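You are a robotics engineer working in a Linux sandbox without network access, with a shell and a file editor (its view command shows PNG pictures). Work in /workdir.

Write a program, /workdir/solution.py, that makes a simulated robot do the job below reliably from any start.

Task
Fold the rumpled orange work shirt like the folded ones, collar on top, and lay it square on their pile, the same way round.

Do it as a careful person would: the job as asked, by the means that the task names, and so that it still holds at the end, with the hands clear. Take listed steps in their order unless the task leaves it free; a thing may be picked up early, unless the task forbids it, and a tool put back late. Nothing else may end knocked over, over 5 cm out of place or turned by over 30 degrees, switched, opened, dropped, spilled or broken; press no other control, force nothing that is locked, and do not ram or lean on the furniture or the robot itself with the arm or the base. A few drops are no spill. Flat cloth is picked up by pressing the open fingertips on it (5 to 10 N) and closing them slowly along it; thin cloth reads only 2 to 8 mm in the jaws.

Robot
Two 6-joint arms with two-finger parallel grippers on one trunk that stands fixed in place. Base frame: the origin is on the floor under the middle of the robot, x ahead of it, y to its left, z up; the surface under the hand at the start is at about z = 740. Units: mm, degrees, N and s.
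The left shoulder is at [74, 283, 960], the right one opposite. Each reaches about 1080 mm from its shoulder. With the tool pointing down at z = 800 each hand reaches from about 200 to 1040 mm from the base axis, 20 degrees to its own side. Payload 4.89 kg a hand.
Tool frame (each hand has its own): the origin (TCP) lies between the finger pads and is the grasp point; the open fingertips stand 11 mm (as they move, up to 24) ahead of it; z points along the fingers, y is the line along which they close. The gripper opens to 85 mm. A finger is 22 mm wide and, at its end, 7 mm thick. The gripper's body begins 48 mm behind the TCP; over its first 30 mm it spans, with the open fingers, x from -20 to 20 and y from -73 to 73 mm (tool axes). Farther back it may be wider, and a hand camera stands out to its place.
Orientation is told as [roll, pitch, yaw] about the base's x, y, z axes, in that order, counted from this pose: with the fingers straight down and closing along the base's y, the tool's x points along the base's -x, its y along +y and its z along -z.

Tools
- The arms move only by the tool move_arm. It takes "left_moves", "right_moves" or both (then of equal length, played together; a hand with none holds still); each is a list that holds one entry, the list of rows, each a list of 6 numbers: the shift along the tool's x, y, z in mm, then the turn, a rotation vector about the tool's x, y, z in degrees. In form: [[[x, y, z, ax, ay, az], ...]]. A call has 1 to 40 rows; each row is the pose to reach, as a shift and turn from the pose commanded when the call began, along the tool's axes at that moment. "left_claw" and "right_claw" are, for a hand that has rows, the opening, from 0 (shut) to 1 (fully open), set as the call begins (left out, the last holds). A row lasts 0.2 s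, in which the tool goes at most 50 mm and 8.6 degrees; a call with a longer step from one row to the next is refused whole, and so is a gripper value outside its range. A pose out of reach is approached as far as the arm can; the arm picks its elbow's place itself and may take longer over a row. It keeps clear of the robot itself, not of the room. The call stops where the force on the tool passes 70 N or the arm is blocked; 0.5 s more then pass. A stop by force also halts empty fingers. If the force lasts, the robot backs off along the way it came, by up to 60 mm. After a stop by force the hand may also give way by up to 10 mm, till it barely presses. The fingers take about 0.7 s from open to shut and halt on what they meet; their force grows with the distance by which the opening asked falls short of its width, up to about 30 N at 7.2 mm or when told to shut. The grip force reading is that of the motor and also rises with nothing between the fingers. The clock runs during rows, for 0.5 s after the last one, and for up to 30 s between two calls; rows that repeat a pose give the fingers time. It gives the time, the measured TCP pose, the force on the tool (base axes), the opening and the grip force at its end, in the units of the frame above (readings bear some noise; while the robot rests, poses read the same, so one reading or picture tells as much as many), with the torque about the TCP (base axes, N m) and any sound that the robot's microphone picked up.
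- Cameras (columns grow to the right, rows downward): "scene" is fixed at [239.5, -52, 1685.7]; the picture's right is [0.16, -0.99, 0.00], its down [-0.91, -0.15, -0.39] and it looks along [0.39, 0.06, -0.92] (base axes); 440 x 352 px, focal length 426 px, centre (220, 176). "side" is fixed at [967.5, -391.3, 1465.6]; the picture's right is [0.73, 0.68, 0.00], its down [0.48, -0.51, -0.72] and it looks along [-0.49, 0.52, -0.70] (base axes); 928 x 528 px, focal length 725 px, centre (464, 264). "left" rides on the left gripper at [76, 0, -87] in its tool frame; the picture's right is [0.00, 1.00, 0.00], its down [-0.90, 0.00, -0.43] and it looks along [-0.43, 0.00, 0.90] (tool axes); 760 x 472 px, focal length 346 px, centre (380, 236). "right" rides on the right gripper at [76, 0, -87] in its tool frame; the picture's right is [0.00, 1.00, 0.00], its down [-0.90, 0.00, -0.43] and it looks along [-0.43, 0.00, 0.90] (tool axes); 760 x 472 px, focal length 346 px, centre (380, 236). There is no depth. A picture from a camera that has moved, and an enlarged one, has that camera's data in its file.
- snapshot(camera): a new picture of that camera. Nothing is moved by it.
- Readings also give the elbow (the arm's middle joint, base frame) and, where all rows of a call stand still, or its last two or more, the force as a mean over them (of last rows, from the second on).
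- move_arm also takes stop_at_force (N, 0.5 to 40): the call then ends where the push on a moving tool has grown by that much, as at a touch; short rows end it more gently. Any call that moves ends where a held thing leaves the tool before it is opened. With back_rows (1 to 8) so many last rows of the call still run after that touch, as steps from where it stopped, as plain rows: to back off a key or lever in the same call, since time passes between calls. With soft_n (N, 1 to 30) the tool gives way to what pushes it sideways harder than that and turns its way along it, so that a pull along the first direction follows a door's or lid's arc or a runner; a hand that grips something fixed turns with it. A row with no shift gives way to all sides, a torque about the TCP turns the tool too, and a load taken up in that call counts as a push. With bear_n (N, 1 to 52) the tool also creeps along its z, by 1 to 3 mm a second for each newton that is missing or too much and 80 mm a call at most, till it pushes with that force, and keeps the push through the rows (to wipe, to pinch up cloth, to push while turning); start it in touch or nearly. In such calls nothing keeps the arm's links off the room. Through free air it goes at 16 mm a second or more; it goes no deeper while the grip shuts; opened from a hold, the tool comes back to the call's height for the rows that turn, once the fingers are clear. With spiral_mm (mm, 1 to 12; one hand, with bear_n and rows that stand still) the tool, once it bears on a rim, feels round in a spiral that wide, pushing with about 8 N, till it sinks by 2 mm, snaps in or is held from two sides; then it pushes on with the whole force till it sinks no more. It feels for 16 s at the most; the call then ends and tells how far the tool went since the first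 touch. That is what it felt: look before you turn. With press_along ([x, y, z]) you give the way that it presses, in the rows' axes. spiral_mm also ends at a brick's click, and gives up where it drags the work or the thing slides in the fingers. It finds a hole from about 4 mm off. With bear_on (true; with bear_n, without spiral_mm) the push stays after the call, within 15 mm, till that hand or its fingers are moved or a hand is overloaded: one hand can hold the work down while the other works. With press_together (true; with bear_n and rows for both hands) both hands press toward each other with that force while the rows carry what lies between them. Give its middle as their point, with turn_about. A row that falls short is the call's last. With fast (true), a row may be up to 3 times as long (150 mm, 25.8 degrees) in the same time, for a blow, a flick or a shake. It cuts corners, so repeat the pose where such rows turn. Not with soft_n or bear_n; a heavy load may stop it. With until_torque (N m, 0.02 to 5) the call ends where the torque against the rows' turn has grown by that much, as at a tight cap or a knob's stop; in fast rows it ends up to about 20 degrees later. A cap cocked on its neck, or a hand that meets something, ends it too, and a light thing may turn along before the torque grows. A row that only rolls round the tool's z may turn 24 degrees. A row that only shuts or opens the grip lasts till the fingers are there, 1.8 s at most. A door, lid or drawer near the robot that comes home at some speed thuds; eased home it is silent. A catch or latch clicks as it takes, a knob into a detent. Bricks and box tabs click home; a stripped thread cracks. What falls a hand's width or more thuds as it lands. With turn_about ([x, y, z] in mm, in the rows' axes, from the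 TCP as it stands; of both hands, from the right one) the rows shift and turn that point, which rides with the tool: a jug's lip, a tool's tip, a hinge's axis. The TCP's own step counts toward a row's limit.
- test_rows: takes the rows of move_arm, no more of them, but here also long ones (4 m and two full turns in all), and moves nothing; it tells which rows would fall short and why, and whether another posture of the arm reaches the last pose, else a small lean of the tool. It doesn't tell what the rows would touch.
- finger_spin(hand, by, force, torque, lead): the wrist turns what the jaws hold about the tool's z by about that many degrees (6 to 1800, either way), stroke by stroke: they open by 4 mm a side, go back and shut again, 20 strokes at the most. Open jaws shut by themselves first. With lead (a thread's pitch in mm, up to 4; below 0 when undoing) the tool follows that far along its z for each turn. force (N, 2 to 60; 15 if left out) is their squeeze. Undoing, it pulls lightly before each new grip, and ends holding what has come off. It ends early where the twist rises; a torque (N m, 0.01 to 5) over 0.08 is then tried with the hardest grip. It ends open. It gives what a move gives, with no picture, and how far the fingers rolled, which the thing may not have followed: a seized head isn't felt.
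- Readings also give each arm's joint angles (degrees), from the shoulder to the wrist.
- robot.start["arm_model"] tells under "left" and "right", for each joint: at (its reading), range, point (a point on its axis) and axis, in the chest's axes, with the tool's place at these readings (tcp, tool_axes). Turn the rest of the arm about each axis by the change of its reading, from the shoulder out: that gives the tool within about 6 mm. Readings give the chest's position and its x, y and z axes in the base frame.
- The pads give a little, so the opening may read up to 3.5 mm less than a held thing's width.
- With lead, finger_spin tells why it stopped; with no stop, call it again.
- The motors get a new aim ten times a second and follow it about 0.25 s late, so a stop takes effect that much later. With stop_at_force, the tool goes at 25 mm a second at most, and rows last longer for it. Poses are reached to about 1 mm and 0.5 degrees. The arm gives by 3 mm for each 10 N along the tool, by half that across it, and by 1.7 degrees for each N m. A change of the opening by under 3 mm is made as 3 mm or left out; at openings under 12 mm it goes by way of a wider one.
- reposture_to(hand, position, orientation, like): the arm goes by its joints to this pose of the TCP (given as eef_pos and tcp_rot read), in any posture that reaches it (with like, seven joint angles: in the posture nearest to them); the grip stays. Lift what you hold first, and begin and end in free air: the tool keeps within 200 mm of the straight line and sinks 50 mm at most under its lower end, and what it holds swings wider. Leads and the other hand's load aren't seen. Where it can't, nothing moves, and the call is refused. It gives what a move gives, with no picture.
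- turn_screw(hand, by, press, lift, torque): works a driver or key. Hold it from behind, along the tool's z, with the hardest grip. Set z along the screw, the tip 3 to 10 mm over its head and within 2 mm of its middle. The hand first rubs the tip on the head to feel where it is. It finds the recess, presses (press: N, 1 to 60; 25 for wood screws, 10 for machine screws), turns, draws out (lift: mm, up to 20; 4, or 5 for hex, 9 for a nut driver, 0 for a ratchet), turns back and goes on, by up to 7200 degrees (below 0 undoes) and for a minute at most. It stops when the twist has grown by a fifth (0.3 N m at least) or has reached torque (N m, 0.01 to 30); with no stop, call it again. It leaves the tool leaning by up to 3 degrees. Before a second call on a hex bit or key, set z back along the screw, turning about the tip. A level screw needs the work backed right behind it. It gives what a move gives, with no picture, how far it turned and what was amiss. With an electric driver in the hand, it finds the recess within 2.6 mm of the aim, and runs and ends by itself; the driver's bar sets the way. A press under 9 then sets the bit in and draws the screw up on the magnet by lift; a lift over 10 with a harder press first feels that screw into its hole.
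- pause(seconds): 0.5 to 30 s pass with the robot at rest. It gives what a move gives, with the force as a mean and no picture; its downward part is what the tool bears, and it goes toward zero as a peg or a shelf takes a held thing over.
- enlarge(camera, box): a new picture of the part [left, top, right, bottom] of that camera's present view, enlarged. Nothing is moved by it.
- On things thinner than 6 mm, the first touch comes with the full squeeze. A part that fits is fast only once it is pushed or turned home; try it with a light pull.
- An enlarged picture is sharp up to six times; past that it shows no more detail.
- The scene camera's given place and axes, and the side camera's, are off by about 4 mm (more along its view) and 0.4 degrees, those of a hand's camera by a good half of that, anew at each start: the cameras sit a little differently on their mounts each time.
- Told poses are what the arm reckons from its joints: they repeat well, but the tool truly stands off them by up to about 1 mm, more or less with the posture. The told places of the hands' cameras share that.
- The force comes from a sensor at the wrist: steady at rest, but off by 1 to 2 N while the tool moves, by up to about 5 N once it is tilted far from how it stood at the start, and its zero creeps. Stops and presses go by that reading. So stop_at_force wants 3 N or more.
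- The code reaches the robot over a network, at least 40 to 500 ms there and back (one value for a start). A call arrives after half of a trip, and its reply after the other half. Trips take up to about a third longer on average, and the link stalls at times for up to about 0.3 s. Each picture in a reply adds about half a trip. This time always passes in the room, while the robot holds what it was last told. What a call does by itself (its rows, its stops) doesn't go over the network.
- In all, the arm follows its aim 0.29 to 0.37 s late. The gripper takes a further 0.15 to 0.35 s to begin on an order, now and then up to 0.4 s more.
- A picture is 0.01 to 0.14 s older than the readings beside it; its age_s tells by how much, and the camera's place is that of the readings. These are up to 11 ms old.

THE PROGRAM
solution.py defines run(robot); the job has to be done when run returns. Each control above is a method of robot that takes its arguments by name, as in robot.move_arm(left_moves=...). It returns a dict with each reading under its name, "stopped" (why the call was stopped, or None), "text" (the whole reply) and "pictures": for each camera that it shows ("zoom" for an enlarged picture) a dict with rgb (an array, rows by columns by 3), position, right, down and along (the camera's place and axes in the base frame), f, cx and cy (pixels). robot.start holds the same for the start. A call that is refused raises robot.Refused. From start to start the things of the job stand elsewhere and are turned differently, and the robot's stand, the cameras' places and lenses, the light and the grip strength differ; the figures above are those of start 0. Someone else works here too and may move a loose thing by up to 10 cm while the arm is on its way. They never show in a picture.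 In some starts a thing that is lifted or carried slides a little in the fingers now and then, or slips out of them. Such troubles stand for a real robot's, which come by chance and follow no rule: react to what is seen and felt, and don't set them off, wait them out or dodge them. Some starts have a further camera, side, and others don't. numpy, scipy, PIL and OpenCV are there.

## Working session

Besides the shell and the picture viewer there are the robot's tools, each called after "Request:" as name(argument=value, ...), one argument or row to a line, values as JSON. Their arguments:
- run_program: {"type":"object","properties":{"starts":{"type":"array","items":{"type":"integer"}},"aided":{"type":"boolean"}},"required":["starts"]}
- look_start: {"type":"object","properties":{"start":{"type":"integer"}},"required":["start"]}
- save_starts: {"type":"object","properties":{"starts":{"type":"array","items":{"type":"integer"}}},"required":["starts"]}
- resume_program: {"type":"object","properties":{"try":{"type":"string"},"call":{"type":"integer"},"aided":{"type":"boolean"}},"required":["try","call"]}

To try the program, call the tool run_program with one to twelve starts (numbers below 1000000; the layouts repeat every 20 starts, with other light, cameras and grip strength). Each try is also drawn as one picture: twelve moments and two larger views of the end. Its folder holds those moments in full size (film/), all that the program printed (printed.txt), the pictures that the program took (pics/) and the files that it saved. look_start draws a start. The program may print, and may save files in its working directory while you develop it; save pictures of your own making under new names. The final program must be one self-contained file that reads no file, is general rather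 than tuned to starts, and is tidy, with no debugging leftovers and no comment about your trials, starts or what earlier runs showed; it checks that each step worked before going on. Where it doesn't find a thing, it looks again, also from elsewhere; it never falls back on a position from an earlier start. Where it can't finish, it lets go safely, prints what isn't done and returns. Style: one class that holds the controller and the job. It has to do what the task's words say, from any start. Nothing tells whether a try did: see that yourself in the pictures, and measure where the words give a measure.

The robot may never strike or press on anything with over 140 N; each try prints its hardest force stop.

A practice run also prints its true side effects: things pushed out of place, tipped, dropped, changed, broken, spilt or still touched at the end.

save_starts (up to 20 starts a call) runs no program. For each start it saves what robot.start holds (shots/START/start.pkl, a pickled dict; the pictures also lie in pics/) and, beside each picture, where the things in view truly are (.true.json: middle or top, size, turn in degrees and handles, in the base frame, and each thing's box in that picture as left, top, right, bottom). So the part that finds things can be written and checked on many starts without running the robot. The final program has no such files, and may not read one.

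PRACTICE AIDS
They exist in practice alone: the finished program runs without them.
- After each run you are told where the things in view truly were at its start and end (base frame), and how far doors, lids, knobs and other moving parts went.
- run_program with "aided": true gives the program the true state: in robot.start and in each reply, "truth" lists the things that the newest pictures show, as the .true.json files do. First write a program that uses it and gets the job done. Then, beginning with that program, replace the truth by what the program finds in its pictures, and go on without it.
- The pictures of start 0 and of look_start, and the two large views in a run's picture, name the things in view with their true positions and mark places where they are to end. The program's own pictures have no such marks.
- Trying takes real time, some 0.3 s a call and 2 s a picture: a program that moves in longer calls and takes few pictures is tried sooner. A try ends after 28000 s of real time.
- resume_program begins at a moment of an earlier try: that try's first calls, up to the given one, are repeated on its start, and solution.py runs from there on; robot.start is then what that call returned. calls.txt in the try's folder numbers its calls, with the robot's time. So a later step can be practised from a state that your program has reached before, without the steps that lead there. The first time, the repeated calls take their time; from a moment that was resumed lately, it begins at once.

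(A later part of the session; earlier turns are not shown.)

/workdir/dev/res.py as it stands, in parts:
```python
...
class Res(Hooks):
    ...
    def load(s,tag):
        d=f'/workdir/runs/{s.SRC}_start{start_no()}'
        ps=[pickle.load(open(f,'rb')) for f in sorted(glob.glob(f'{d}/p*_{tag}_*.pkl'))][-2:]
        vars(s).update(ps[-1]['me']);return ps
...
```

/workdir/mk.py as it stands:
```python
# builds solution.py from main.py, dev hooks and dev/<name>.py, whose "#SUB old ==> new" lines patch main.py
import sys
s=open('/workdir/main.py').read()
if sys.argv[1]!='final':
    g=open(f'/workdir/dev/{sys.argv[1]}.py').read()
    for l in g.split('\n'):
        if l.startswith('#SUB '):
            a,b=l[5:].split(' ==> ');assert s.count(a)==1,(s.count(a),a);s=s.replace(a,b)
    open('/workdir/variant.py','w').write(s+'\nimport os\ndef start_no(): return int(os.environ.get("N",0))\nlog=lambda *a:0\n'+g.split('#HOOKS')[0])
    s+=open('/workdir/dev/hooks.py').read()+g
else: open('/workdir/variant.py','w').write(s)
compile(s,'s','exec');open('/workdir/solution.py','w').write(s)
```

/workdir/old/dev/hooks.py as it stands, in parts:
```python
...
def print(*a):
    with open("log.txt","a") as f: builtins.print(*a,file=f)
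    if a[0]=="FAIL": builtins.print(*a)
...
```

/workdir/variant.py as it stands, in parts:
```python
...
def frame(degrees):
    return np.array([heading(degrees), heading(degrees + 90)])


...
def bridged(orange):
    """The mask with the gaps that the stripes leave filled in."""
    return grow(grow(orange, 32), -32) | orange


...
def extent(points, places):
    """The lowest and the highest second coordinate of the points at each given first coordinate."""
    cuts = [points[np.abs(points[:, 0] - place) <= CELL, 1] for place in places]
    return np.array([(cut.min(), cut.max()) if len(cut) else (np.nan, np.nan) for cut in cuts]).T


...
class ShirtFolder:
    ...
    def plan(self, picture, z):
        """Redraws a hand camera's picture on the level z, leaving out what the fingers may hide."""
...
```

View /workdir/m.png

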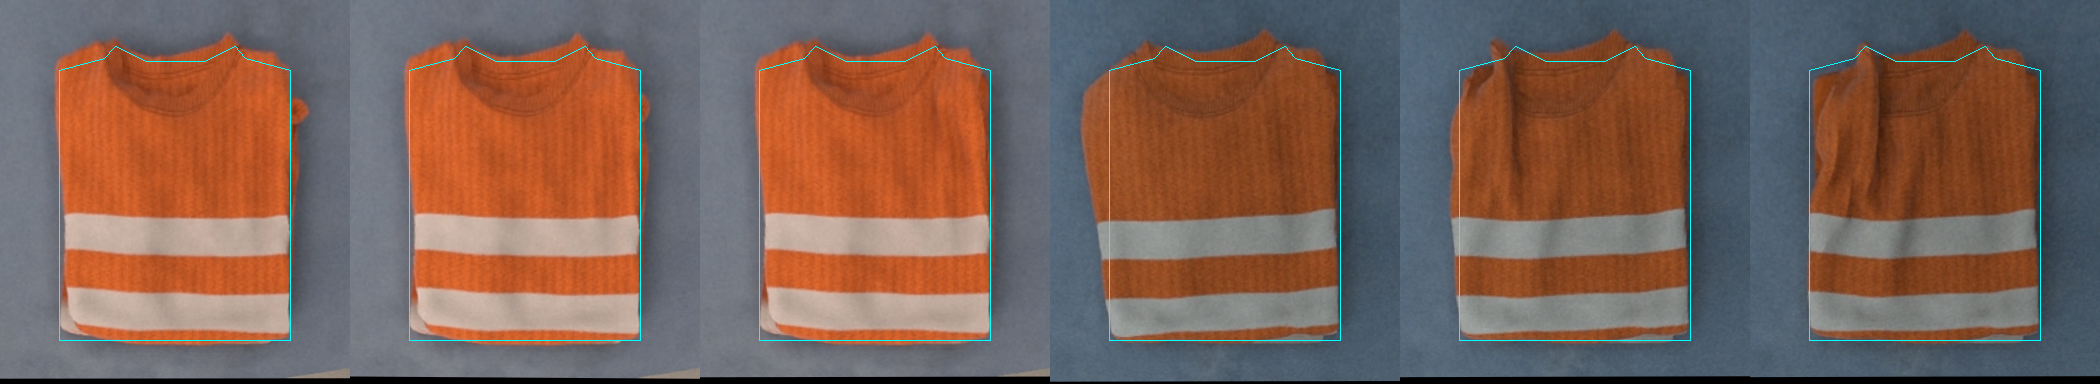

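```bash
cd /workdir && cat > t18.py <<'E'
import cv2,numpy as np,glob,sys,os,pickle,json,main as S
from scipy.ndimage import grey_opening
L=pickle.load(open('lay.pkl','rb'));F=S.ShirtFolder.__new__(S.ShirtFolder);F.table_edge=None;R=[]
for N in '033 039 040 048 051 058 059 060'.split():
  for d in glob.glob(f'runs/{N}_*'):
    n=int(d.split('start')[1]);c,a=np.array(L[n%20]['c'])[:2],L[n%20]['a']
    if n in(7009,404,406,409): continue
    j=sorted(glob.glob(d+'/pics/*_right.json'))[-1];p={k:np.array(v) for k,v in json.load(open(j)).items()};p['rgb']=cv2.imread(j[:-4]+'png')[...,::-1].copy()
    pl=F.plan(p,795);g=(S.GRID-c)@S.frame(a).T;o=S.bridged(pl['orange']&(abs(g)<300).all(2));places=np.arange(-20,171,4)
    for side in(1,-1):
        e=np.fmax(S.extent(g[o]*[1,side],places)[1],130);b=e-grey_opening(e,15)
        R.append((b.max(),places[b.argmax()],e.max(),places[e.argmax()],int(N),n,side))
R=np.array(R);np.set_printoptions(suppress=True,precision=0,linewidth=150)
print(len(R));print(R[np.argsort(-R[:,0])[:16]]);print(R[np.argsort(-R[:,2])[:20]])
E
python3 t18.py
```

```text
178
[[    12.     92.    159.     92.     60. 281136.     -1.]
 [    12.     80.    151.     80.     59.  97151.      1.]
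 [     8.    128.    156.    128.     39.  12341.     -1.]
 [     7.    100.    151.    100.     58.   7056.     -1.]
 [     7.    132.    166.    132.     48.   7011.     -1.]
 [     6.     44.    152.     44.     40.   6004.      1.]
 [     6.    100.    153.    100.     58.   7058.      1.]
 [     6.    132.    152.    132.     58.   7043.     -1.]
 [     6.    100.    157.    100.     51.   7038.      1.]
 [     6.    124.    148.    124.     39. 480012.     -1.]
 [     6.    112.    155.    112.     48.   7019.      1.]
 [     5.     96.    145.     96.     60.  36025.      1.]
 [     5.    100.    150.    100.     40.   6012.      1.]
 [     5.     76.    144.     76.     39. 555514.     -1.]
 [     5.    136.    149.    136.     39.   5000.     -1.]
 [     5.     80.    146.     80.     39. 777717.     -1.]]
[[     4.     76.    171.     76.     40.   6000.      1.]
 [     4.    112.    167.    112.     58.   7053.      1.]
 [     3.     84.    167.     84.     40.   6027.      1.]
 [     2.    -20.    166.    -20.     33.    323.      1.]
 [     7.    132.    166.    132.     48.   7011.     -1.]
 [     2.    104.    164.    104.     40.   6001.      1.]
 [     4.    100.    160.    100.     40.   6003.      1.]
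 [     4.     96.    160.     96.     60. 836222.      1.]
 [    12.     92.    159.     92.     60. 281136.     -1.]
 [     3.    104.    158.    104.     39. 999903.     -1.]
 [     4.    120.    158.    120.     48.   7002.     -1.]
 [     1.     88.    158.     88.     33.    268.      1.]
 [     6.    100.    157.    100.     51.   7038.      1.]
 [     4.    140.    157.    140.     58.   7055.     -1.]
 [     4.     80.    156.     80.     59.  42042.      1.]
 [     2.    100.    156.    100.     59. 219197.      1.]
 [     3.     96.    156.     96.     39.  77703.      1.]
 [     3.    108.    156.    108.     48.   7001.      1.]
 [     8.    128.    156.    128.     39.  12341.     -1.]
 [     4.    120.    155.    120.     51.   7029.      1.]]
```

```bash
cd /workdir; diff -q solution.py main.py; diff -q main.py old/main059.py; wc -l solution.py; cat mk.sh
```

```text
821 solution.py
#!/bin/bash
cd /workdir; python3 mk.py $1; date
```

```bash
cd /workdir; sed -n 1,420p solution.py
```

```text
"""Fold the rumpled work shirt and lay it on the pile of folded ones.

1. The shirt is lifted by the hem corners and swung out face up across the table, collar to the right.
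2. It is lifted along one side fold and let down in a loop, which tucks both sides under.
3. The strip is lifted along its half fold, swung out over the pile, collar on top, and patted flat.

Before each step the hands' cameras look at the shirt, and its look decides which step comes next.
A step that has failed is thus made again, and a shirt that has slipped is first spread out anew.

A hand's state is [x, y, z, yaw, lean_x, lean_y]: the place of the shut fingertips, the turn about
the fingers, and the degrees by which they point toward +x and +y instead of straight down.
A plan is a picture redrawn as seen from above: a dict of arrays over GRID.
"""
from contextlib import suppress

import cv2
import numpy as np
from scipy.spatial.distance import cdist
from scipy.spatial.transform import Rotation

HANDS = ("left", "right")
SIDE = {"left": 1, "right": -1}
ARM_BASE = {"left": np.array([60.0, 420.0, 960.0]), "right": np.array([60.0, -420.0, 960.0])}
UPPER_ARM, FOREARM, WRIST_OFFSET, WRIST_LINK, HAND_LENGTH = 425, 392, 134, 100, 266
LONGEST_STRETCH = 795
TOOL_DOWN = np.diag([-1.0, 1.0, -1.0])
TIP = 23.5
ROW = 0.2

TABLE = 740.0
PILE_TOP = 779.0
HEM_WIDTH = 490.0
STRIPE_MARGIN = 8
MOST_STEPS = 24
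# The way to the collar once the sides are folded; a little askew, for the left wrist's sake.
STRIP_ANGLE = -78
# Outline of a folded shirt: along it (toward the collar) and across it.
FOLDED = np.array([(-178, -139), (145, -139), (160, -85), (174, -72), (156, -35),
                   (156, 35), (174, 72), (160, 85), (145, 139), (-178, 139)], float)
# The grips on the half fold: how far from the strip's sides, their inward lean, and their turn off the fold's line.
INSET = {"left": 68, "right": 70}
SPLAY = {"left": 17, "right": 16}
TOE_IN = 7
# The angle by which these grips sweep the sides back, so that the chest hangs rounded outward and takes no pleat.
SWEEP = {"left": 17, "right": 12}
# Row by row, the hands' way that swings the halved strip forward: along the pile, height over it.
SWING = [(-100, 410), (-10, 400), (-145, 390), (-205, 362), (-132, 365), (-3, 320), (-12, 415),
         (-3, 280), (-3, 148), (-42, 100)]
# Where the open fingers pat the shirt flat: along the pile and across it.
PATS = [(-140, 66), (-140, -66), (-60, -66), (-60, 66), (35, 66), (35, -66)]

CELL = 2.0
GRID = np.stack(np.meshgrid(np.arange(60, 1260, CELL), np.arange(-900, 960, CELL), indexing="ij"), axis=-1)


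def heading(degrees):
    return np.array([np.cos(np.radians(degrees)), np.sin(np.radians(degrees))])


def bearing(vector):
    return np.degrees(np.arctan2(vector[1], vector[0]))


def frame(degrees):
    return np.array([heading(degrees), heading(degrees + 90)])


def bar_turn(left, right):
    """The way that someone faces who holds these two points in the left and the right hand."""
    return bearing((left - right)[:2] @ frame(90).T)


def grow(mask, radius):
    """Widens a mask by radius (mm), or narrows it where that is negative."""
    if radius < 0:
        return ~grow(~mask, -radius)
    return cv2.distanceTransform((~mask).astype(np.uint8), cv2.DIST_L2, 5) <= radius / CELL


def bridged(orange):
    """The mask with the gaps that the stripes leave filled in."""
    return grow(grow(orange, 32), -32) | orange


def read(layer, points):
    index = np.rint((points - GRID[0, 0]) / CELL).astype(int)
    return layer[np.clip(index[..., 0], 0, layer.shape[0] - 1), np.clip(index[..., 1], 0, layer.shape[1] - 1)]


def outline(mask, tolerance):
    contours = cv2.findContours(mask.astype(np.uint8), cv2.RETR_EXTERNAL, cv2.CHAIN_APPROX_NONE)[0]
    if not contours:
        raise RuntimeError("the shirt is not in view")
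    vertices = cv2.approxPolyDP(max(contours, key=len), tolerance / CELL, True)[:, 0]
    return GRID[vertices[:, 1], vertices[:, 0]]


def extent(points, places):
    """The lowest and the highest second coordinate of the points at each given first coordinate."""
    cuts = [points[np.abs(points[:, 0] - place) <= CELL, 1] for place in places]
    return np.array([(cut.min(), cut.max()) if len(cut) else (np.nan, np.nan) for cut in cuts]).T


def fit_line(x, y):
    """Slope and offset; NaN where most of y is missing."""
    known = ~np.isnan(y)
    return np.polyfit(x[known], y[known], 1) if known.mean() > 0.5 else (np.nan, np.nan)


class ShirtFolder:
    def __init__(self, robot):
        self.robot = robot
        self.mishaps = (RuntimeError, robot.Refused)
        self.reading = robot.start
        self.yaw = {hand: float(robot.start[hand + "_tcp_rot"][2]) for hand in HANDS}
        self.pile = self.pile_angle = self.pile_side = None
        self.table_edge = self.held = None
        self.spread_x = self.collar_y = self.shirt_place = self.allowance = None

    # ---- Arm geometry

    @staticmethod
    def tool_axes(yaw, lean):
        tilt = Rotation.from_rotvec([lean[1], -lean[0], 0], degrees=True)
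        return (tilt * Rotation.from_euler("z", yaw, degrees=True)).as_matrix() @ TOOL_DOWN

    def pose(self, hand):
        turn = Rotation.from_euler("xyz", self.reading[hand + "_tcp_rot"], degrees=True)
        return np.array(self.reading[hand + "_eef_pos"], float), turn.as_matrix() @ TOOL_DOWN

    def state(self, hand):
        tcp, axes = self.pose(hand)
        fingers = axes[:, 2]
        lean = heading(bearing(fingers)) * np.degrees(np.arccos(np.clip(-fingers[2], -1, 1)))
        yaw = bearing(-(self.tool_axes(0, lean) @ TOOL_DOWN).T @ axes[:, 0])
        yaw = self.yaw[hand] + (yaw - self.yaw[hand] + 180) % 360 - 180
        return np.r_[tcp + TIP * fingers, yaw, lean]

    @staticmethod
    def wrist(hand, tip, fingers):
        """For each direction of the fingers: the three wrist joints from the arm's base, and the arm's normal."""
        last = tip - HAND_LENGTH * fingers - ARM_BASE[hand]
        offset = WRIST_OFFSET * SIDE[hand]
        pan = np.arctan2(last[:, 1], last[:, 0]) + np.arcsin(np.clip(offset / np.hypot(*last[:, :2].T), -1, 1))
        normal = np.c_[-np.sin(pan), np.cos(pan), 0 * pan]
        link = np.cross(fingers, normal)
        middle = last - WRIST_LINK * link / np.linalg.norm(link, axis=1, keepdims=True)
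        return middle + offset * normal, middle, last, normal

    def stretch(self, hand, tip, leans):
        """For each lean: how far the upper arm and the forearm have to reach together."""
        leans = np.radians(np.atleast_2d(leans))
        tilt = np.linalg.norm(leans, axis=1, keepdims=True)
        fingers = np.c_[leans * np.sinc(tilt / np.pi), -np.cos(tilt)]
        return np.linalg.norm(self.wrist(hand, tip, fingers)[0], axis=1)

    def within_reach(self, hand, states):
        """The states with as much outward lean added as they need, eased in and out along the way."""
        states = np.array(states, float)
        outward = np.array([heading(bearing(state[:3] - ARM_BASE[hand])) for state in states])
        needed = []
        for state, way in zip(states, outward):
            stretch = self.stretch(hand, state[:3], state[4:] + np.arange(95)[:, None] * way)
            needed.append(np.argmax(stretch <= max(LONGEST_STRETCH, stretch.min() + 5)))
        index = np.arange(len(states))
        states[:, 4:] += (needed - 7 * np.abs(index[:, None] - index)).max(axis=1)[:, None] * outward
        return states

    def arm_spheres(self, hand, tcp, axes):
        """Rows of [x, y, z, radius] that cover the arm."""
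        first, middle, last, normal = (v[0] for v in self.wrist(hand, tcp + TIP * axes[:, 2], axes[None, :, 2]))
        span = np.linalg.norm(first)
        bend = np.arccos(np.clip((UPPER_ARM ** 2 + span ** 2 - FOREARM ** 2) / (2 * UPPER_ARM * span), -1, 1))
        elbow = Rotation.from_rotvec(-bend * normal).apply(first * UPPER_ARM / span)
        aside = -138 * SIDE[hand] * normal
        palm, camera, pads = tcp - ARM_BASE[hand] + np.array([[0, 0, -80], [76, 0, -87], [0, 0, 5]]) @ axes.T
        links = [(aside, elbow + aside, 58), (elbow + 1.2 * aside, elbow, 60), (elbow, first, 45),
                 (palm, camera, 20), (palm, pads, 25)]
        links += [(a + 22 * (a - b) / np.linalg.norm(a - b), b, 42)
                  for a, b in ((first, middle), (middle, last), (last, palm))]
        return np.vstack([np.c_[ARM_BASE[hand] + np.linspace(a, b, 12), [radius] * 12] for a, b, radius in links])

    def clearance(self, poses):
        left, right = (self.arm_spheres(hand, *poses.get(hand, self.pose(hand))) for hand in HANDS)
        return (cdist(left[:, :3], right[:, :3]) - left[:, 3:] - right[:, 3]).min()

    @staticmethod
    def tilt_back(place):
        """The tilt toward the robot that keeps a wrist off the right shoulder when the fingers work close to it."""
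        return np.interp(place[0], [260, 360], [-34, 0])

    def touch_state(self, hand, height, spot, yaw, tilt=0.0):
        """The state with both fingertips this high over spot: it leans only about their closing line."""
        along = heading(yaw)
        tilts = tilt + np.sign(along @ (spot - ARM_BASE[hand][:2])) * np.arange(46)
        stretch = self.stretch(hand, np.r_[spot, TABLE], tilts[:, None] * along)
        tilt = tilts[np.argmax(stretch <= max(LONGEST_STRETCH - 3, stretch.min() + 1))]
        to_pad_middle = 8 * np.clip(tilt / 10, -1, 1) * along
        return np.r_[spot + to_pad_middle, TABLE + height + 11 * abs(np.sin(np.radians(tilt))), yaw, tilt * along]

    def swept_state(self, hand, tip, lean, facing, sweep):
        """The state that holds cloth across the way facing, its outer side swept back by sweep."""
        state = self.within_reach(hand, [np.r_[tip, 0, lean]])[0]
        ahead = heading(facing) @ (self.tool_axes(0, state[4:]) @ TOOL_DOWN)[:2, :2]
        aside = np.arccos(min(np.sin(np.radians(sweep)) / np.linalg.norm(ahead), 1))
        state[3] = bearing(ahead) - SIDE[hand] * np.degrees(aside)
        return state

    def view_state(self, hand, target, yaw, distance):
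        """The state from which the hand's camera sees target beside the fingers."""
        outward = heading(bearing(target - ARM_BASE[hand][:2]))
        for tilt in range(45):
            tip = np.r_[target, TABLE] - self.tool_axes(yaw, tilt * outward) @ [55 - 0.19 * distance, 0, distance]
            if self.stretch(hand, tip, tilt * outward)[0] < LONGEST_STRETCH - 20:
                break
        return np.r_[tip, yaw, tilt * outward]

    # ---- Moving

    def send(self, rows, claw=None, **options):
        for hand, moves in rows.items():
            options[hand + "_moves"] = [moves]
            if claw is not None:
                options[hand + "_claw"] = float(claw)
        self.reading = self.robot.move_arm(**options)
        if self.reading["stopped"]:
            raise RuntimeError(self.reading["stopped"])

    def rest(self, hands, rows=1, claw=None, **options):
        self.send({hand: [[0.0] * 6] * rows for hand in hands}, claw, **options)

    def play(self, tracks, claw=None):
        """Moves each hand through its states, one a row."""
        poses = {}
        for hand, states in tracks.items():
            axes, poses[hand] = self.pose(hand)[1], []
            for state in self.within_reach(hand, states):
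                turn = Rotation.from_matrix(axes.T @ self.tool_axes(state[3], state[4:])).as_rotvec()
                turn /= max(1, np.linalg.norm(turn) / np.radians(20))
                axes = axes @ Rotation.from_rotvec(turn).as_matrix()
                poses[hand].append((state[:3] - TIP * axes[:, 2], axes))
        steps = [dict(zip(poses, step)) for step in zip(*poses.values())]
        if min(map(self.clearance, steps)) < min(10, self.clearance({}) - 2):
            raise RuntimeError("the arms would come too close to each other")
        for first in range(0, len(steps), 40):
            rows = {}
            for hand, track in poses.items():
                tcp, axes = self.pose(hand)
                rows[hand] = [np.r_[axes.T @ (place - tcp),
                                    Rotation.from_matrix(axes.T @ turn).as_rotvec(degrees=True)].tolist()
                              for place, turn in track[first:first + 40]]
            self.send(rows, claw, fast=True)
            for hand, (tcp, _) in steps[:first + 40][-1].items():
                if np.linalg.norm(self.pose(hand)[0] - tcp) > 60:
                    raise RuntimeError(f"the {hand} hand fell short of its way")
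                self.yaw[hand] = tracks[hand][:first + 40][-1][3]

    def carry(self, keys, claw=None):
        """Moves through keys, each a pair of the seconds that it takes and the state to reach by hand."""
        times = np.cumsum([0] + [seconds for seconds, _ in keys])
        rows = np.arange(ROW, times[-1] + ROW / 2, ROW)
        ways = {hand: np.array([self.state(hand)] + [states[hand] for _, states in keys]) for hand in keys[0][1]}
        self.play({hand: np.array([np.interp(rows, times, column) for column in way.T]).T
                   for hand, way in ways.items()}, claw)

    def travel(self, *stations, speed=350, claw=None):
        """Moves through stations, each a state by hand, at an even speed."""
        keys, before = [], {hand: self.state(hand) for hand in HANDS}
        for station in stations:
            steps = np.array([np.subtract(station[hand], before[hand]) for hand in station])
            seconds = max(np.linalg.norm(steps[:, :3], axis=1).max() / speed,
                          np.linalg.norm(steps[:, 3:], axis=1).max() / 65)
            keys.append(((seconds // ROW + 1) * ROW, station))
            before = station
        self.carry(keys, claw)

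    def shifted(self, x, y, z):
        return {hand: self.state(hand) + [x, y, z, 0, 0, 0] for hand in HANDS}

    def parked(self):
        """Where each hand is out of the other's way."""
        return {"left": [self.spread_x, 780, 1150, -45, 0, 0], "right": [self.spread_x - 100, -450, 1150, -45, 0, 0]}

    def level(self, z):
        self.travel({hand: np.r_[self.state(hand)[:2], z, self.state(hand)[3:]] for hand in HANDS})

    # ---- Gripping

    def holding(self):
        return [hand for hand in HANDS if 0.5 < self.reading[hand + "_opening"] < 16]

    def check_grips(self):
        if len(self.holding()) < 2:
            raise RuntimeError("the shirt slipped out of a hand")

    def squeeze(self, hand):
        """Jaws may halt early on a soft bundle; they are eased and shut again till they press."""
        for _ in range(5):
            opening = self.reading[hand + "_opening"]
            if opening < 0.5 or self.reading[hand + "_finger_force"] > 11:
                return
            self.rest([hand], claw=(opening + 5) / 85)
            self.rest([hand], claw=0)

    def pinch(self, grips, claw, least, height=2, force=5.5):
        """Gathers cloth at grips (spot, yaw and maybe tilt, by hand); anew where the jaws hold less than least."""
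        for attempt in range(3):
            above, near, on = ({hand: self.touch_state(hand, height + gap, *grip) for hand, grip in grips.items()}
                               for gap in (50, 14, -0.5))
            self.travel(above, near, speed=250, claw=claw + 0.06 * attempt)
            self.travel(on, speed=30)
            downward = -sum(self.pose(hand)[1][2] for hand in grips)
            press = {"bear_n": force, "press_along": (downward / np.linalg.norm(downward)).tolist()}
            self.rest(grips, **press)
            self.rest(grips, claw=0, **press)
            for hand in grips:
                self.squeeze(hand)
            if not set(grips) <= set(self.holding()):
                raise RuntimeError("a pinch caught no cloth")
            grips = {hand: grip for hand, grip in grips.items() if self.reading[hand + "_opening"] < least}
            if not grips or attempt == 2:
                return
            self.rest(grips, claw=claw, **press)

    def tauten(self, force, widest):
        """Parts the hands till the cloth between them pulls with force; gives half their distance at that pull."""
        left, right = self.state("left"), self.state("right")
        span = np.linalg.norm((left - right)[:2])
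        way = (left - right)[:2] / span
        extra, extras, pulls = -24, [], []
        while True:
            apart = np.r_[way * extra / 2, 0, 0, 0, 0]
            self.play({"left": [left + apart] * 3, "right": [right - apart] * 3})
            self.check_grips()
            forces = np.subtract(self.reading["right_wrist_force"], self.reading["left_wrist_force"])
            extras.append(extra)
            pulls.append(forces[:2] @ way / 2)
            if pulls[-1] >= pulls[0] + force:
                return (span + np.interp(pulls[0] + force, pulls[-2:], extras[-2:])) / 2
            if span + extra >= widest:
                return (span + extra) / 2
            extra += 26 if pulls[-1] < pulls[0] + 0.7 else 12

    # ---- Seeing

    def plan(self, picture, z):
        """Redraws a hand camera's picture on the level z, leaving out what the fingers may hide."""
        ray = np.dstack([GRID, np.full(GRID.shape[:2], z)]) - picture["position"]
        depth = np.maximum(ray @ picture["along"], 1)
        across, down = ray @ picture["right"] / depth, ray @ picture["down"] / depth
        column = (picture["cx"] + picture["f"] * across - 0.5).astype(np.float32)
        row = (picture["cy"] + picture["f"] * down - 0.5).astype(np.float32)
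        rows, columns = picture["rgb"].shape[:2]
        seen = (column >= 0) & (column <= columns - 1) & (row >= 0) & (row <= rows - 1)
        seen &= down < 0.07 + 0.5 * np.maximum(np.abs(across) - 0.42, 0)
        red, green, blue = cv2.split(cv2.remap(picture["rgb"].astype(np.float32), column, row, cv2.INTER_LINEAR))
        warmth = (red - blue) / (red + green + blue + 20)
        orange = (warmth > 0.16) & (red - green > 0.42 * (red - blue))
        overexposed = (warmth > 0.11) & (red > 240) & (GRID[..., 0] > (self.table_edge or 0))
        return {"seen": seen, "orange": grow(grow(seen & (orange | overexposed), -2), 2), "warmth": warmth}

    @staticmethod
    def merge(plans):
        return {layer: np.any([plan[layer] for plan in plans], axis=0) for layer in ("seen", "orange")}

    def look(self, hand, z):
        return self.plan(self.photo(hand), z)

    def photo(self, hand):
        return self.robot.snapshot(camera=hand)["pictures"][hand]

    def overview(self):
        """The plan of the place where the shirt was laid, and of the table beside it if it isn't there."""
        plans = []
        for aside in (0, -300, 150):
            self.travel({hand: self.view_state(hand, self.shirt_place + [0, aside + 185 * SIDE[hand]], -90, 530)
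                         for hand in HANDS})
            plans += [self.look(hand, TABLE + 4) for hand in HANDS]
            if self.beside_pile(self.merge(plans)).sum() * CELL ** 2 > 30000:
                return self.merge(plans)
        raise RuntimeError("the shirt is not in view")

    def find_table_edge(self, plan):
        """The near edge is where the floor's colour last gives way to the table's cooler one."""
        bare = plan["seen"] & ~grow(plan["orange"], 70) & (np.abs(GRID[..., 1]) < 560)
        rows = np.flatnonzero(bare.sum(axis=1) > 20)
        x = GRID[rows, 0, 0]
        tint = np.array([np.percentile(plan["warmth"][row][bare[row]], 35) for row in rows])
        cools = tint[:-6] - tint[6:] > 0.025
        self.table_edge = x[:-6][cools & (x[:-6] < 520)].max(initial=x[0])

    @staticmethod
    def match_folded(plan, centre, angles, span, step):
        """Score, centre and angle of the best match with a folded shirt's colours within span of centre."""
        def lattice(*halves):
            ticks = [step * np.arange(-(half // step), half // step + 1) for half in halves]
            return np.stack(np.meshgrid(*ticks, indexing="ij"), axis=-1)

        local, window = lattice(210, 170), lattice(210 + span, 170 + span)
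        shape = np.zeros(local.shape[:2], np.uint8)
        cv2.fillPoly(shape, [np.rint((FOLDED - local[0, 0])[:, ::-1] / step).astype(np.int32)], 1)
        stripes = (local[..., 0] <= -132) | (np.abs(local[..., 0] + 70) <= 22)
        pattern = (np.where((shape > 0) & ~stripes, 1, -1) / shape.size).astype(np.float32)
        signs = (2 * plan["orange"] - plan["seen"]).astype(np.float32)
        best = (-np.inf,)
        for angle in angles:
            scores = cv2.matchTemplate(read(signs, centre + window @ frame(angle)), pattern, cv2.TM_CCORR)
            scores = cv2.GaussianBlur(scores, (0, 0), 5 / step)
            if scores.max() > best[0]:
                shift = window[np.unravel_index(scores.argmax(), scores.shape)] - local[0, 0]
                best = (scores.max(), centre + shift @ frame(angle), float(angle))
        return best

    def beside_pile(self, plan):
        local = np.abs((GRID - self.pile) @ frame(self.pile_angle).T)
        return plan["orange"] & ~((local[..., 0] < 215) & (local[..., 1] < 160))

    def shirt_mask(self, plan):
        """The largest orange thing beside the pile, with its stripes."""
        whole = bridged(self.beside_pile(plan))
```

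```bash
cd /workdir; sed -n 420,840p solution.py
```

```text
        whole = bridged(self.beside_pile(plan))
        if not whole.any():
            raise RuntimeError("the shirt is not in view")
        _, labels, stats, _ = cv2.connectedComponentsWithStats(whole.astype(np.uint8))
        return labels == 1 + stats[1:, cv2.CC_STAT_AREA].argmax()

    def find_stripes(self, plan):
        """The points that lie at least STRIPE_MARGIN inside the shirt's stripes."""
        return GRID[grow(self.shirt_mask(plan) & plan["seen"] & ~plan["orange"], -STRIPE_MARGIN)]

    @staticmethod
    def stripe_edges(local):
        """Where along the shirt the pair of stripes begins and ends, and by how much it is turned."""
        places = np.arange(-90, 91, 10)
        pair = local[np.abs(local[:, 0] - np.median(local[:, 0])) < 130]
        slopes, (lower, upper) = np.transpose([fit_line(places, edge) for edge in extent(pair[:, ::-1], places)])
        return lower - STRIPE_MARGIN, upper + STRIPE_MARGIN, -np.degrees(np.arctan(slopes.mean()))

    def can_pinch(self, spots, yaw, margin):
        """Whether the hands reach these spots on the table and keep clear of each other there."""
        poses = {}
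        for hand, spot in spots.items():
            state = self.touch_state(hand, 2, spot, yaw)
            if spot[0] < self.table_edge or self.stretch(hand, state[:3], state[4:])[0] > LONGEST_STRETCH + 15:
                return False
            axes = self.tool_axes(yaw, state[4:])
            poses[hand] = (state[:3] - TIP * axes[:, 2], axes)
        return self.clearance(poses) > margin

    def find_hem(self, plan):
        """The hem's corners by the hand that is to take them, the way it faces, and whether the stripes are up."""
        shirt = self.shirt_mask(plan)
        orange = shirt & plan["orange"]
        vertices = outline(shirt, 8)
        best, best_score = None, 0.87
        for left, right in vertices[np.argwhere(np.abs(cdist(vertices, vertices) - HEM_WIDTH + 20) < 60)]:
            facing = bar_turn(left, right)
            out, side = frame(facing)
            line = np.linspace(right + 20 * side, left - 20 * side, 40)
            flanks = np.linspace(20, 120, 10)[:, None] * out
            inside = np.r_[line - 30 * out, left - 25 * side - flanks, right + 25 * side - flanks]
            outside = np.r_[line + 50 * out, left + 25 * side - flanks, right - 25 * side - flanks]
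            score = read(orange, inside).mean() - read(shirt, outside).mean()
            score -= read(~plan["seen"], line + 15 * out).mean() + abs(np.linalg.norm(left - right) - HEM_WIDTH) / 600
            face_up = max(read(shirt & ~orange, line - depth * out).mean() for depth in range(300, 400, 10)) > 0.4
            corners = dict(zip(HANDS, (right, left) if face_up else (left, right)))
            turn = bar_turn(corners["left"], corners["right"])
            if score > best_score and abs(turn) < 111 and self.can_pinch(corners, turn, 15):
                best, best_score = (corners, facing, face_up), score
        return best

    def find_corner(self, plan, corner, facing, side):
        """From close by: a hem corner (side 1 is left of the way the hem faces), and the way it faces there."""
        points = GRID[self.shirt_mask(plan) & plan["orange"]]
        for _ in range(2):
            axes = frame(facing) * [[1], [side]]
            local = (points - corner) @ axes.T
            local = local[np.abs(local).max(axis=1) < 110]
            if len(local) < 200:
                raise RuntimeError("a hem corner is no longer where it was")
            tip = local[local.sum(axis=1).argmax()]
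            places = tip[1] - np.arange(10, 70, 4)
            slope, offset = fit_line(places, extent(local[:, ::-1], places)[1])
            seam = np.median(extent(local, tip[0] - np.arange(8, 30, 4))[1])
            corner = corner + np.array([slope * seam + offset, seam]) @ axes
            facing -= side * np.degrees(np.arctan(slope))
            if np.isnan(corner).any() or tip.max() > 100 or not read(plan["seen"], corner + np.array([8, 8]) @ axes):
                raise RuntimeError("a hem corner is no longer where it was")
        return corner, facing

    def find_loose_grips(self, plan, both_hands):
        """On a shirt whose hem doesn't show: grips on the sharpest corners of its trailing end."""
        shirt = self.shirt_mask(plan)
        spots = outline(grow(shirt, -18) & (GRID[..., 0] > self.table_edge + 35), 4)
        bluntness = read(cv2.GaussianBlur((shirt | ~plan["seen"]).astype(np.float32), (0, 0), 40 / CELL), spots)
        cost = bluntness + spots[:, 1] / 5000 + 0.12 * (spots[:, 1] > spots[:, 1].max() - 120)
        pairs = np.argwhere(np.abs(cdist(spots, spots) - 430) < 200) if both_hands else []
        for pair in sorted(pairs, key=lambda pair: cost[pair].sum())[:6]:
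            left, right = spots[pair]
            turn = bar_turn(left, right)
            if -95 < turn < 85 and self.can_pinch({"left": left, "right": right}, turn, 50):
                return {"left": (left, turn), "right": (right, turn)}
        spot = spots[cost.argmin()]
        return {"left" if spot[1] > 200 else "right": (spot, -45)}

    @staticmethod
    def body_axis(mask, first, last):
        """The middle of the hem, the way to the collar (from the sides between first and last) and the mask there."""
        points, angle = GRID[mask], -90
        for _ in range(3):
            local = points @ frame(angle).T
            hem = np.percentile(local[:, 0], 1) - 6
            places = hem + np.linspace(first, last, 30)
            slope, offset = fit_line(places, extent(local, places).mean(axis=0))
            origin = np.array([hem, slope * hem + offset]) @ frame(angle)
            angle += np.degrees(np.arctan(slope))
        return origin, angle, (points - origin) @ frame(angle).T

    @staticmethod
    def find_collar(local):
        """How far aside the collar lies, and by how much its outline differs from a folded shirt's."""
        places, across = np.arange(-200, 201, CELL), np.arange(-112, 113, CELL)
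        top = np.nan_to_num(extent(local[:, ::-1], places)[1])
        model = np.interp(across, FOLDED[1:-1, 1], FOLDED[1:-1, 0])
        fits = []
        for aside in np.arange(-80, 81, CELL):
            gap = np.interp(across + aside, places, top) - model
            fits.append((np.std(gap - np.polyval(np.polyfit(across, gap, 1), across)), aside))
        return min(fits)[::-1]

    def find_side_fold(self, plan):
        """The spots at hem and shoulder on the far side fold; None unless the shirt is spread out face up."""
        origin, angle, local = self.body_axis(self.shirt_mask(plan), 70, 300)
        aside, misfit = self.find_collar(local)
        places = np.array([126, 129 + aside]) + self.allowance / 2
        (hem, _), (_, shoulder) = extent(local[:, ::-1], places)
        stripe_area = len(self.find_stripes(plan)) * CELL ** 2
        width = np.ptp(extent(local, [100, 200, 300]), axis=0).min()
        if abs(angle + 90) < 20 and width > 390 and shoulder - hem > 570 and misfit < 6 and stripe_area > 10000:
            return origin + np.c_[[hem + 19, shoulder - 20], places] @ frame(angle)
        return None

    def find_chest(self, plan):
        """The middle of the chest; None unless the shirt lies face up with both sides folded under."""
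        origin, angle, local = self.body_axis(self.shirt_mask(plan), 60, 600)
        widths = np.ptp(extent(local, np.arange(80, 600, 20)), axis=0)
        even = 235 < np.median(widths) and widths.max() < 320 and abs(self.find_collar(local)[0]) < 30
        if even and abs(angle - STRIP_ANGLE) < 15 and len(self.find_stripes(plan)) * CELL ** 2 > 6000:
            return origin + 440 * heading(angle)
        return None

    def find_half_fold(self, plan):
        """The middle of the half fold (just below the stripes), the way to the collar and the strip's width there."""
        points, stripes = GRID[self.shirt_mask(plan)], self.find_stripes(plan)
        centre, angle = np.median(stripes, axis=0), STRIP_ANGLE
        for _ in range(2):
            lower, _, skew = self.stripe_edges((stripes - centre) @ frame(angle).T)
            places = np.arange(-10, 261, 10)
            sides = extent((points - centre) @ frame(angle).T, lower - 10 + places)
            slope, aside = fit_line(places, sides.mean(axis=0))
            centre = centre + np.array([lower - 10, aside]) @ frame(angle)
            angle += (skew + np.degrees(np.arctan(slope))) / 2
        width = np.ptp(sides[:, :2].mean(axis=1))
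        if not 230 < width < 320:
            raise RuntimeError("the shirt is no longer where it was")
        return centre, angle, width

    # ---- The job

    def survey(self):
        """Finds the table's edge and the pile, picks the place to work at, and gives a plan of the table."""
        pictures = [self.robot.start["pictures"][hand] for hand in HANDS]
        for left, right in (((740, 60), (420, -400)), ((520, 300), (750, -450)), ((850, 350), (600, -150))):
            self.travel({"left": self.view_state("left", left, 0, 560),
                         "right": self.view_state("right", right, 0, 600)}, claw=0.5)
            pictures += [self.photo(hand) for hand in HANDS]
            if self.table_edge is None:
                self.find_table_edge(self.plan(pictures[-1], TABLE))
            plan = self.merge([self.plan(picture, PILE_TOP) for picture in pictures])
            score, self.pile, self.pile_angle = self.match_folded(plan, (640, -200), range(-180, 180, 6), 500, 8)
            if score > 0.62 and self.locate_pile():
                self.pile_side = (self.pile + FOLDED @ frame(self.pile_angle))[:, 1].max()
                self.spread_x, self.collar_y = np.clip(self.table_edge + 290, 590, 690), max(self.pile_side + 10, -165)
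                self.shirt_place = np.array([self.spread_x, self.pile_side + 330])
                # The chest falls narrower from a hand that leans far, so a far pile gets a wider strip.
                self.allowance = np.clip((np.linalg.norm(self.pile - ARM_BASE["left"][:2]) - 1040) / 8, 0, 9)
                plan = self.plan(pictures[-2], TABLE + 2)
                return plan if plan["orange"].any() and self.find_hem(plan) else self.overview()
        raise RuntimeError("the pile was not found")

    def locate_pile(self):
        """Measures the pile from straight above; tells whether it was seen clearly."""
        for distance in (520, 600):
            self.travel({"right": self.view_state("right", self.pile, 0, distance)})
            plan = self.look("right", PILE_TOP - 4)
            _, centre, angle = self.match_folded(plan, self.pile, self.pile_angle + np.arange(-40, 41, 4), 160, 8)
            score, self.pile, self.pile_angle = self.match_folded(plan, centre, angle + np.arange(-4, 4.1, 0.5), 20, 2)
            if score > 0.72:
                return True
        return False

    def spread_by_corners(self, grips):
        """Lays the shirt out by whatever corners show, which brings the others out."""
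        self.travel({**self.parked(), **{hand: self.touch_state(hand, 180, *grip) for hand, grip in grips.items()}})
        self.pinch(grips, claw=0.55, least=2.7, height=6)
        self.level(TABLE + 300)
        half = self.tauten(2.5, 470) if len(grips) == 2 else 0
        if half > 185:
            self.lay_out(min(half, 235))
        else:
            self.put_down()

    def spread_by_hem(self, corners, facing, face_up):
        turn = bar_turn(corners["left"], corners["right"])
        self.travel({hand: self.view_state(hand, corners[hand], turn, 170) for hand in HANDS})
        grips = {}
        for hand in HANDS:
            side = -SIDE[hand] if face_up else SIDE[hand]
            corner, facing_there = self.find_corner(self.look(hand, TABLE + 2), corners[hand], facing, side)
            grips[hand] = (corner - np.array([16, 25 * side]) @ frame(facing_there), turn + facing_there - facing)
        self.pinch(grips, claw=0.58, least=2.7)
        twist = 0 if face_up else 50
        lifted = self.shifted(*-60 * heading(facing), 150)
        self.travel(self.shifted(*-10 * heading(facing), 50),
                    {hand: np.r_[lifted[hand][:3], turn - twist * SIDE[hand], 0, 0] for hand in HANDS}, speed=200)
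        self.lay_out(self.tauten(2.5, 470), twist)

    def lay_out(self, half, twist=0):
        """Hangs up what the hands hold, half to each side of their middle, and trails it out toward the left."""
        def bar(y, height, left_lean, right_lean, turn=-90, raised=12):
            x = self.spread_x + 0.5 * min(turn + 90, 60) - max(220 - half, 0) * np.clip(y / 650, 0, 1)
            left, right = np.array([x, y]) + np.outer([half, -half], heading(turn + 90))
            outward = heading(bearing(left - ARM_BASE["left"][:2]))
            return {"left": np.r_[left, TABLE + height + raised, turn - twist, left_lean * outward],
                    "right": np.r_[right[0], min(right[1], 555), TABLE + height, turn + twist, 0, right_lean]}

        collar = self.collar_y
        self.shirt_place = np.array([self.spread_x, collar + 355])
        front = max(collar + 90, -10 - 1.5 * (690 - self.spread_x))
        turn = bar_turn(self.state("left"), self.state("right"))
        self.travel(bar(100, 400, 10, 10, (turn - 30) / 2), bar(150, 480, 25, 25, -30))
        self.carry([(1.6, bar(front + 350, 740, 60, 55, -85)), (0.8, bar(front + 370, 735, 70, 55))])
        self.check_grips()
        self.carry([(0.8, bar(front, 720, 75, 55)), (0.2, bar(front, 725, 75, 55)),
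                    (0.2, bar(front + 50, 690, 72, 55)), (0.2, bar(front + 80, 597, 66, 55)),
                    (0.2, bar(front + 100, 502, 60, 55)), (0.4, bar(front + 220, 330, 48, 50)),
                    (1.4, bar(collar + 600, 60, 25, 42, raised=0)), (0.6, bar(collar + 680, 18, 20, 40, raised=-6))])
        self.rest(HANDS, claw=0.3)
        self.travel(self.shifted(0, 5, 60), {"left": [self.spread_x + 100, collar + 660, 1050, -90, 20, 0],
                                             "right": [self.spread_x - 150, collar + 330, 920, -45, 0, 30]})

    def trail(self, hand):
        """Hangs the shirt up by one hand and trails it out along the middle of the table."""
        self.shirt_place = np.array([self.spread_x, self.collar_y + 300])
        self.rest([other for other in HANDS if other != hand], claw=0.5)
        self.level(TABLE + 400)
        self.travel(*({**self.parked(), hand: [self.spread_x, self.collar_y + y, TABLE + height, -45, 0, 0]}
                      for y, height in ((160, 500), (60, 700), (260, 300), (550, 25))), speed=280)

    def fold_sides(self, hem, shoulder):
        """Lifts the shirt along the far side fold and lets it down in a loop that tucks both sides under."""
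        def line(out, height, half):
            return {hand: np.r_[self.shirt_place + np.array([-SIDE[hand] * half, 130 + out]) @ frame(STRIP_ANGLE),
                                TABLE + height, STRIP_ANGLE, 0, 0] for hand in HANDS}

        yaw = bearing(shoulder - hem)
        self.pinch({"left": (hem, yaw), "right": (shoulder, yaw)}, claw=0.62, least=2.7)
        self.shirt_place = np.array([max(self.table_edge + 290, 655), max(self.pile_side + 385, 135)])
        self.carry([(0.4, self.shifted(-15, 0, 70)), (1.6, line(85, 490, np.linalg.norm(shoulder - hem) / 2))])
        half = self.tauten(3.5, 650)
        out, height = -387 - 1.2 * self.allowance, 171 + 0.9 * self.allowance
        self.carry([(0.4, line(65, 467, half)), (0.8, line(-55, 367, half)), (1.4, line(-291, 183, half)),
                    (0.6, line(out, height, half)), (0.2, line(out + 5, height - 5, half)), (1.4, line(-181, 52, half)),
                    (1.2, line(-30, 35, half)), (0.2, line(-5, 24, half)), (0.4, line(0, 14, half - 12))])
        self.rest(HANDS, claw=0.3)
        self.travel(self.shifted(25, 5, 5), self.shifted(30, 6, 70))

    def lean_way(self):
        """The way that the left hand leans over the pile: mostly along the fold, so as not to tip it."""
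        return heading(min(bearing(self.pile - ARM_BASE["left"][:2]) - 7, self.pile_angle - 55))

    def half_fold_at(self, place, z, turn, lean=0, sweep=1.0, apart=5):
        """The states that hold the middle of the half fold at place, with the left hand leaning by lean to reach."""
        along, across = frame(turn)
        states = {}
        for hand in HANDS:
            spot = place + (self.held[hand] + apart * SIDE[hand]) * across
            tilt = lean * self.lean_way() if lean and hand == "left" else -SIDE[hand] * SPLAY[hand] * across
            states[hand] = self.swept_state(hand, np.r_[spot, z], tilt + self.tilt_back(place) * along, turn,
                                            sweep * SWEEP[hand])
        return states

    def over_pile(self, along, height, *posture):
        """The half fold over the pile, aimed a little to the left, since the collar falls a little to the right."""
        place = self.pile + np.array([along, -3]) @ frame(self.pile_angle)
        return self.half_fold_at(place, PILE_TOP + height, self.pile_angle + 1.3, *posture)

    def lift_half_fold(self, chest):
        """Lifts the strip at its half fold and carries it over the pile."""
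        self.travel({"left": self.shifted(0, 80, 0)["left"],
                     "right": self.view_state("right", chest, STRIP_ANGLE, 520)})
        centre, angle, width = self.find_half_fold(self.look("right", TABLE + 10))
        if not self.locate_pile():
            raise RuntimeError("the pile was not found again")
        spots = {hand: centre + SIDE[hand] * (width / 2 - INSET[hand]) * heading(angle + 90) for hand in HANDS}
        lowest_yaw = bearing(spots["left"] - ARM_BASE["left"][:2]) - 156
        grips = {hand: (spots[hand], max(angle - (90 + TOE_IN) * SIDE[hand], lowest_yaw), SPLAY[hand])
                 for hand in HANDS}
        above = {hand: self.touch_state(hand, 100, *grips[hand]) for hand in HANDS}
        self.travel({"left": above["left"] + [0, 60, 160, 30, 0, 0],
                     "right": above["right"] + [0, -200, 160, -30, 0, 0]}, above)
        self.pinch(grips, claw=0.72, least=4.15, height=4, force=9.5)
        self.held = {hand: (self.state(hand)[:2] - centre) @ heading(angle + 90) for hand in HANDS}
        self.carry([(0.6, self.half_fold_at(centre, 870, angle)),
                    (1.4, self.half_fold_at(centre - [40, 30], 1165, angle)),
                    (1.2, self.half_fold_at((centre + self.pile) / 2 + [-20, 100], 1200, -30)),
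                    (1.6, self.over_pile(-130, 410))])

    def stack(self):
        """Swings both hanging halves out over the pile, lays the fold down and lets go."""
        leans = np.arange(15, 73)
        for front in range(50, -91, -5):
            stretch = self.stretch("left", self.over_pile(front, 380)["left"][:3], leans[:, None] * self.lean_way())
            if stretch.min() < LONGEST_STRETCH + 12:
                break
        lean = leans[np.argmax(stretch <= max(LONGEST_STRETCH, stretch.min()))]
        swing = [self.over_pile(front + along, height, lean) for along, height in SWING]
        swing.append(self.over_pile(front - 82, 62, 0.9 * lean, 0.8))
        self.travel(swing[0], speed=150)
        self.rest(HANDS, rows=6)
        self.check_grips()
        self.carry([(ROW, states) for states in swing[1:]] + [(0.8, self.over_pile(-153, 28, lean / 2, 0))])
        self.rest(HANDS, claw=0.25)
        # The fingers slide out nearly lengthwise: if they parted before they are clear, they would hook the fold.
        slant = -np.radians(14 + self.state("right")[4:] @ heading(self.pile_angle))
        self.travel(*(self.over_pile(-153 + slant * rise, 28 + rise, lean / 2, 0, 1) for rise in (30, 72)), speed=120)

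    def smooth(self):
        """Takes the left hand away, first forward if it is close to the right shoulder, and pats the shirt flat."""
        clear = self.shifted(max(360 - self.state("left")[0], 0), 0, 30)
        self.travel(clear, {"left": [480, 50, 1000, -70, 0, 0], "right": clear["right"] + [60, -20, 120, -30, 0, 0]},
                    {"left": [520, 250, 1000, -45, 0, 0], "right": np.r_[self.pile, 950, self.pile_angle, 0, 0]})
        for spot in self.pile + np.array(PATS) @ frame(self.pile_angle):
            pat = (spot, self.pile_angle, self.tilt_back(spot))
            self.travel(*({"right": self.touch_state("right", PILE_TOP - TABLE + height, *pat)}
                          for height in (75, 75, 4, 4, 4, 75)), speed=150, claw=0.8)

    def follow_pile(self):
        """Looks past the hanging strip at the pile's far part, in case it has been moved meanwhile."""
        plan = self.look("right", PILE_TOP - 4)
        in_view = (GRID - self.state("right")[:2]) @ heading(self.pile_angle) > 130
        plan = {layer: plan[layer] & in_view for layer in ("seen", "orange")}
        _, centre, angle = self.match_folded(plan, self.pile, self.pile_angle + np.arange(-20, 21, 2), 120, 4)
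        if np.linalg.norm(centre - self.pile) > 25:
            self.pile, self.pile_angle = centre, angle

    def inspect(self):
        """What is amiss with the shirt on the pile, or None."""
        self.travel({"right": self.view_state("right", self.pile, self.pile_angle, 560)})
        local = (GRID - self.pile) @ frame(self.pile_angle).T
        orange = self.look("right", PILE_TOP + 16)["orange"] & (np.abs(local) < 300).all(axis=-1)
        if (np.abs(local[orange]) > np.abs(FOLDED).max(axis=0) + 25).any():
            return "the shirt lies on the pile, but reaches over its edges"
        upper_stripe = local[grow(bridged(orange) & ~orange, -STRIPE_MARGIN) & (local[..., 0] > -105)]
        if len(upper_stripe) * CELL ** 2 < 4500 or not abs(self.stripe_edges(upper_stripe)[2]) < 8:
            return "the shirt lies on the pile, but its chest is not smooth and square"
        return None

    def put_down(self):
        """Lays whatever still hangs in the hands on the table, and lets go."""
        hanging = [hand for hand in self.holding() if self.state(hand)[2] > TABLE + 50]
        if hanging:
            try:
                self.trail(hanging[-1])
            except self.mishaps:
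                with suppress(*self.mishaps):
                    self.level(PILE_TOP + 60)
        self.rest(HANDS, claw=0.5)
        self.travel({hand: self.state(hand) + [0, 0, max(950 - self.state(hand)[2], 0), 0, 0, 0] for hand in HANDS})

    def fold_onto_pile(self):
        """Takes the step that the shirt's look calls for, till it lies on the pile."""
        plan, failures = self.survey(), 0
        for _ in range(MOST_STEPS):
            try:
                chest, side_fold, hem = self.find_chest(plan), self.find_side_fold(plan), self.find_hem(plan)
                if failures < 2 and chest is not None:
                    self.lift_half_fold(chest)
                    self.follow_pile()
                    self.stack()
                    return
                if failures < 2 and side_fold is not None:
                    self.fold_sides(*side_fold)
                elif failures < 2 and hem is not None:
                    self.spread_by_hem(*hem)
                else:
                    self.spread_by_corners(self.find_loose_grips(plan, both_hands=failures % 2 == 0))
                failures = 0
            except self.mishaps as mishap:
                print(f"Laying the shirt down to look again: {mishap}")
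                failures += 1
                self.put_down()
            plan = self.overview()
        raise RuntimeError("it lies on the table and could not be spread out")

    def work(self):
        """Does the whole job; gives what is amiss at its end, or None."""
        self.fold_onto_pile()
        try:
            self.smooth()
        except self.mishaps as mishap:
            print(f"The shirt was not patted all over: {mishap}")
            self.put_down()
        return self.inspect()


def run(robot):
    try:
        undone = ShirtFolder(robot).work()
    except (RuntimeError, robot.Refused) as mishap:
        undone = f"the shirt is not folded on the pile: {mishap}"
    print(f"Not done: {undone}" if undone else "The shirt lies folded on the pile.")
```

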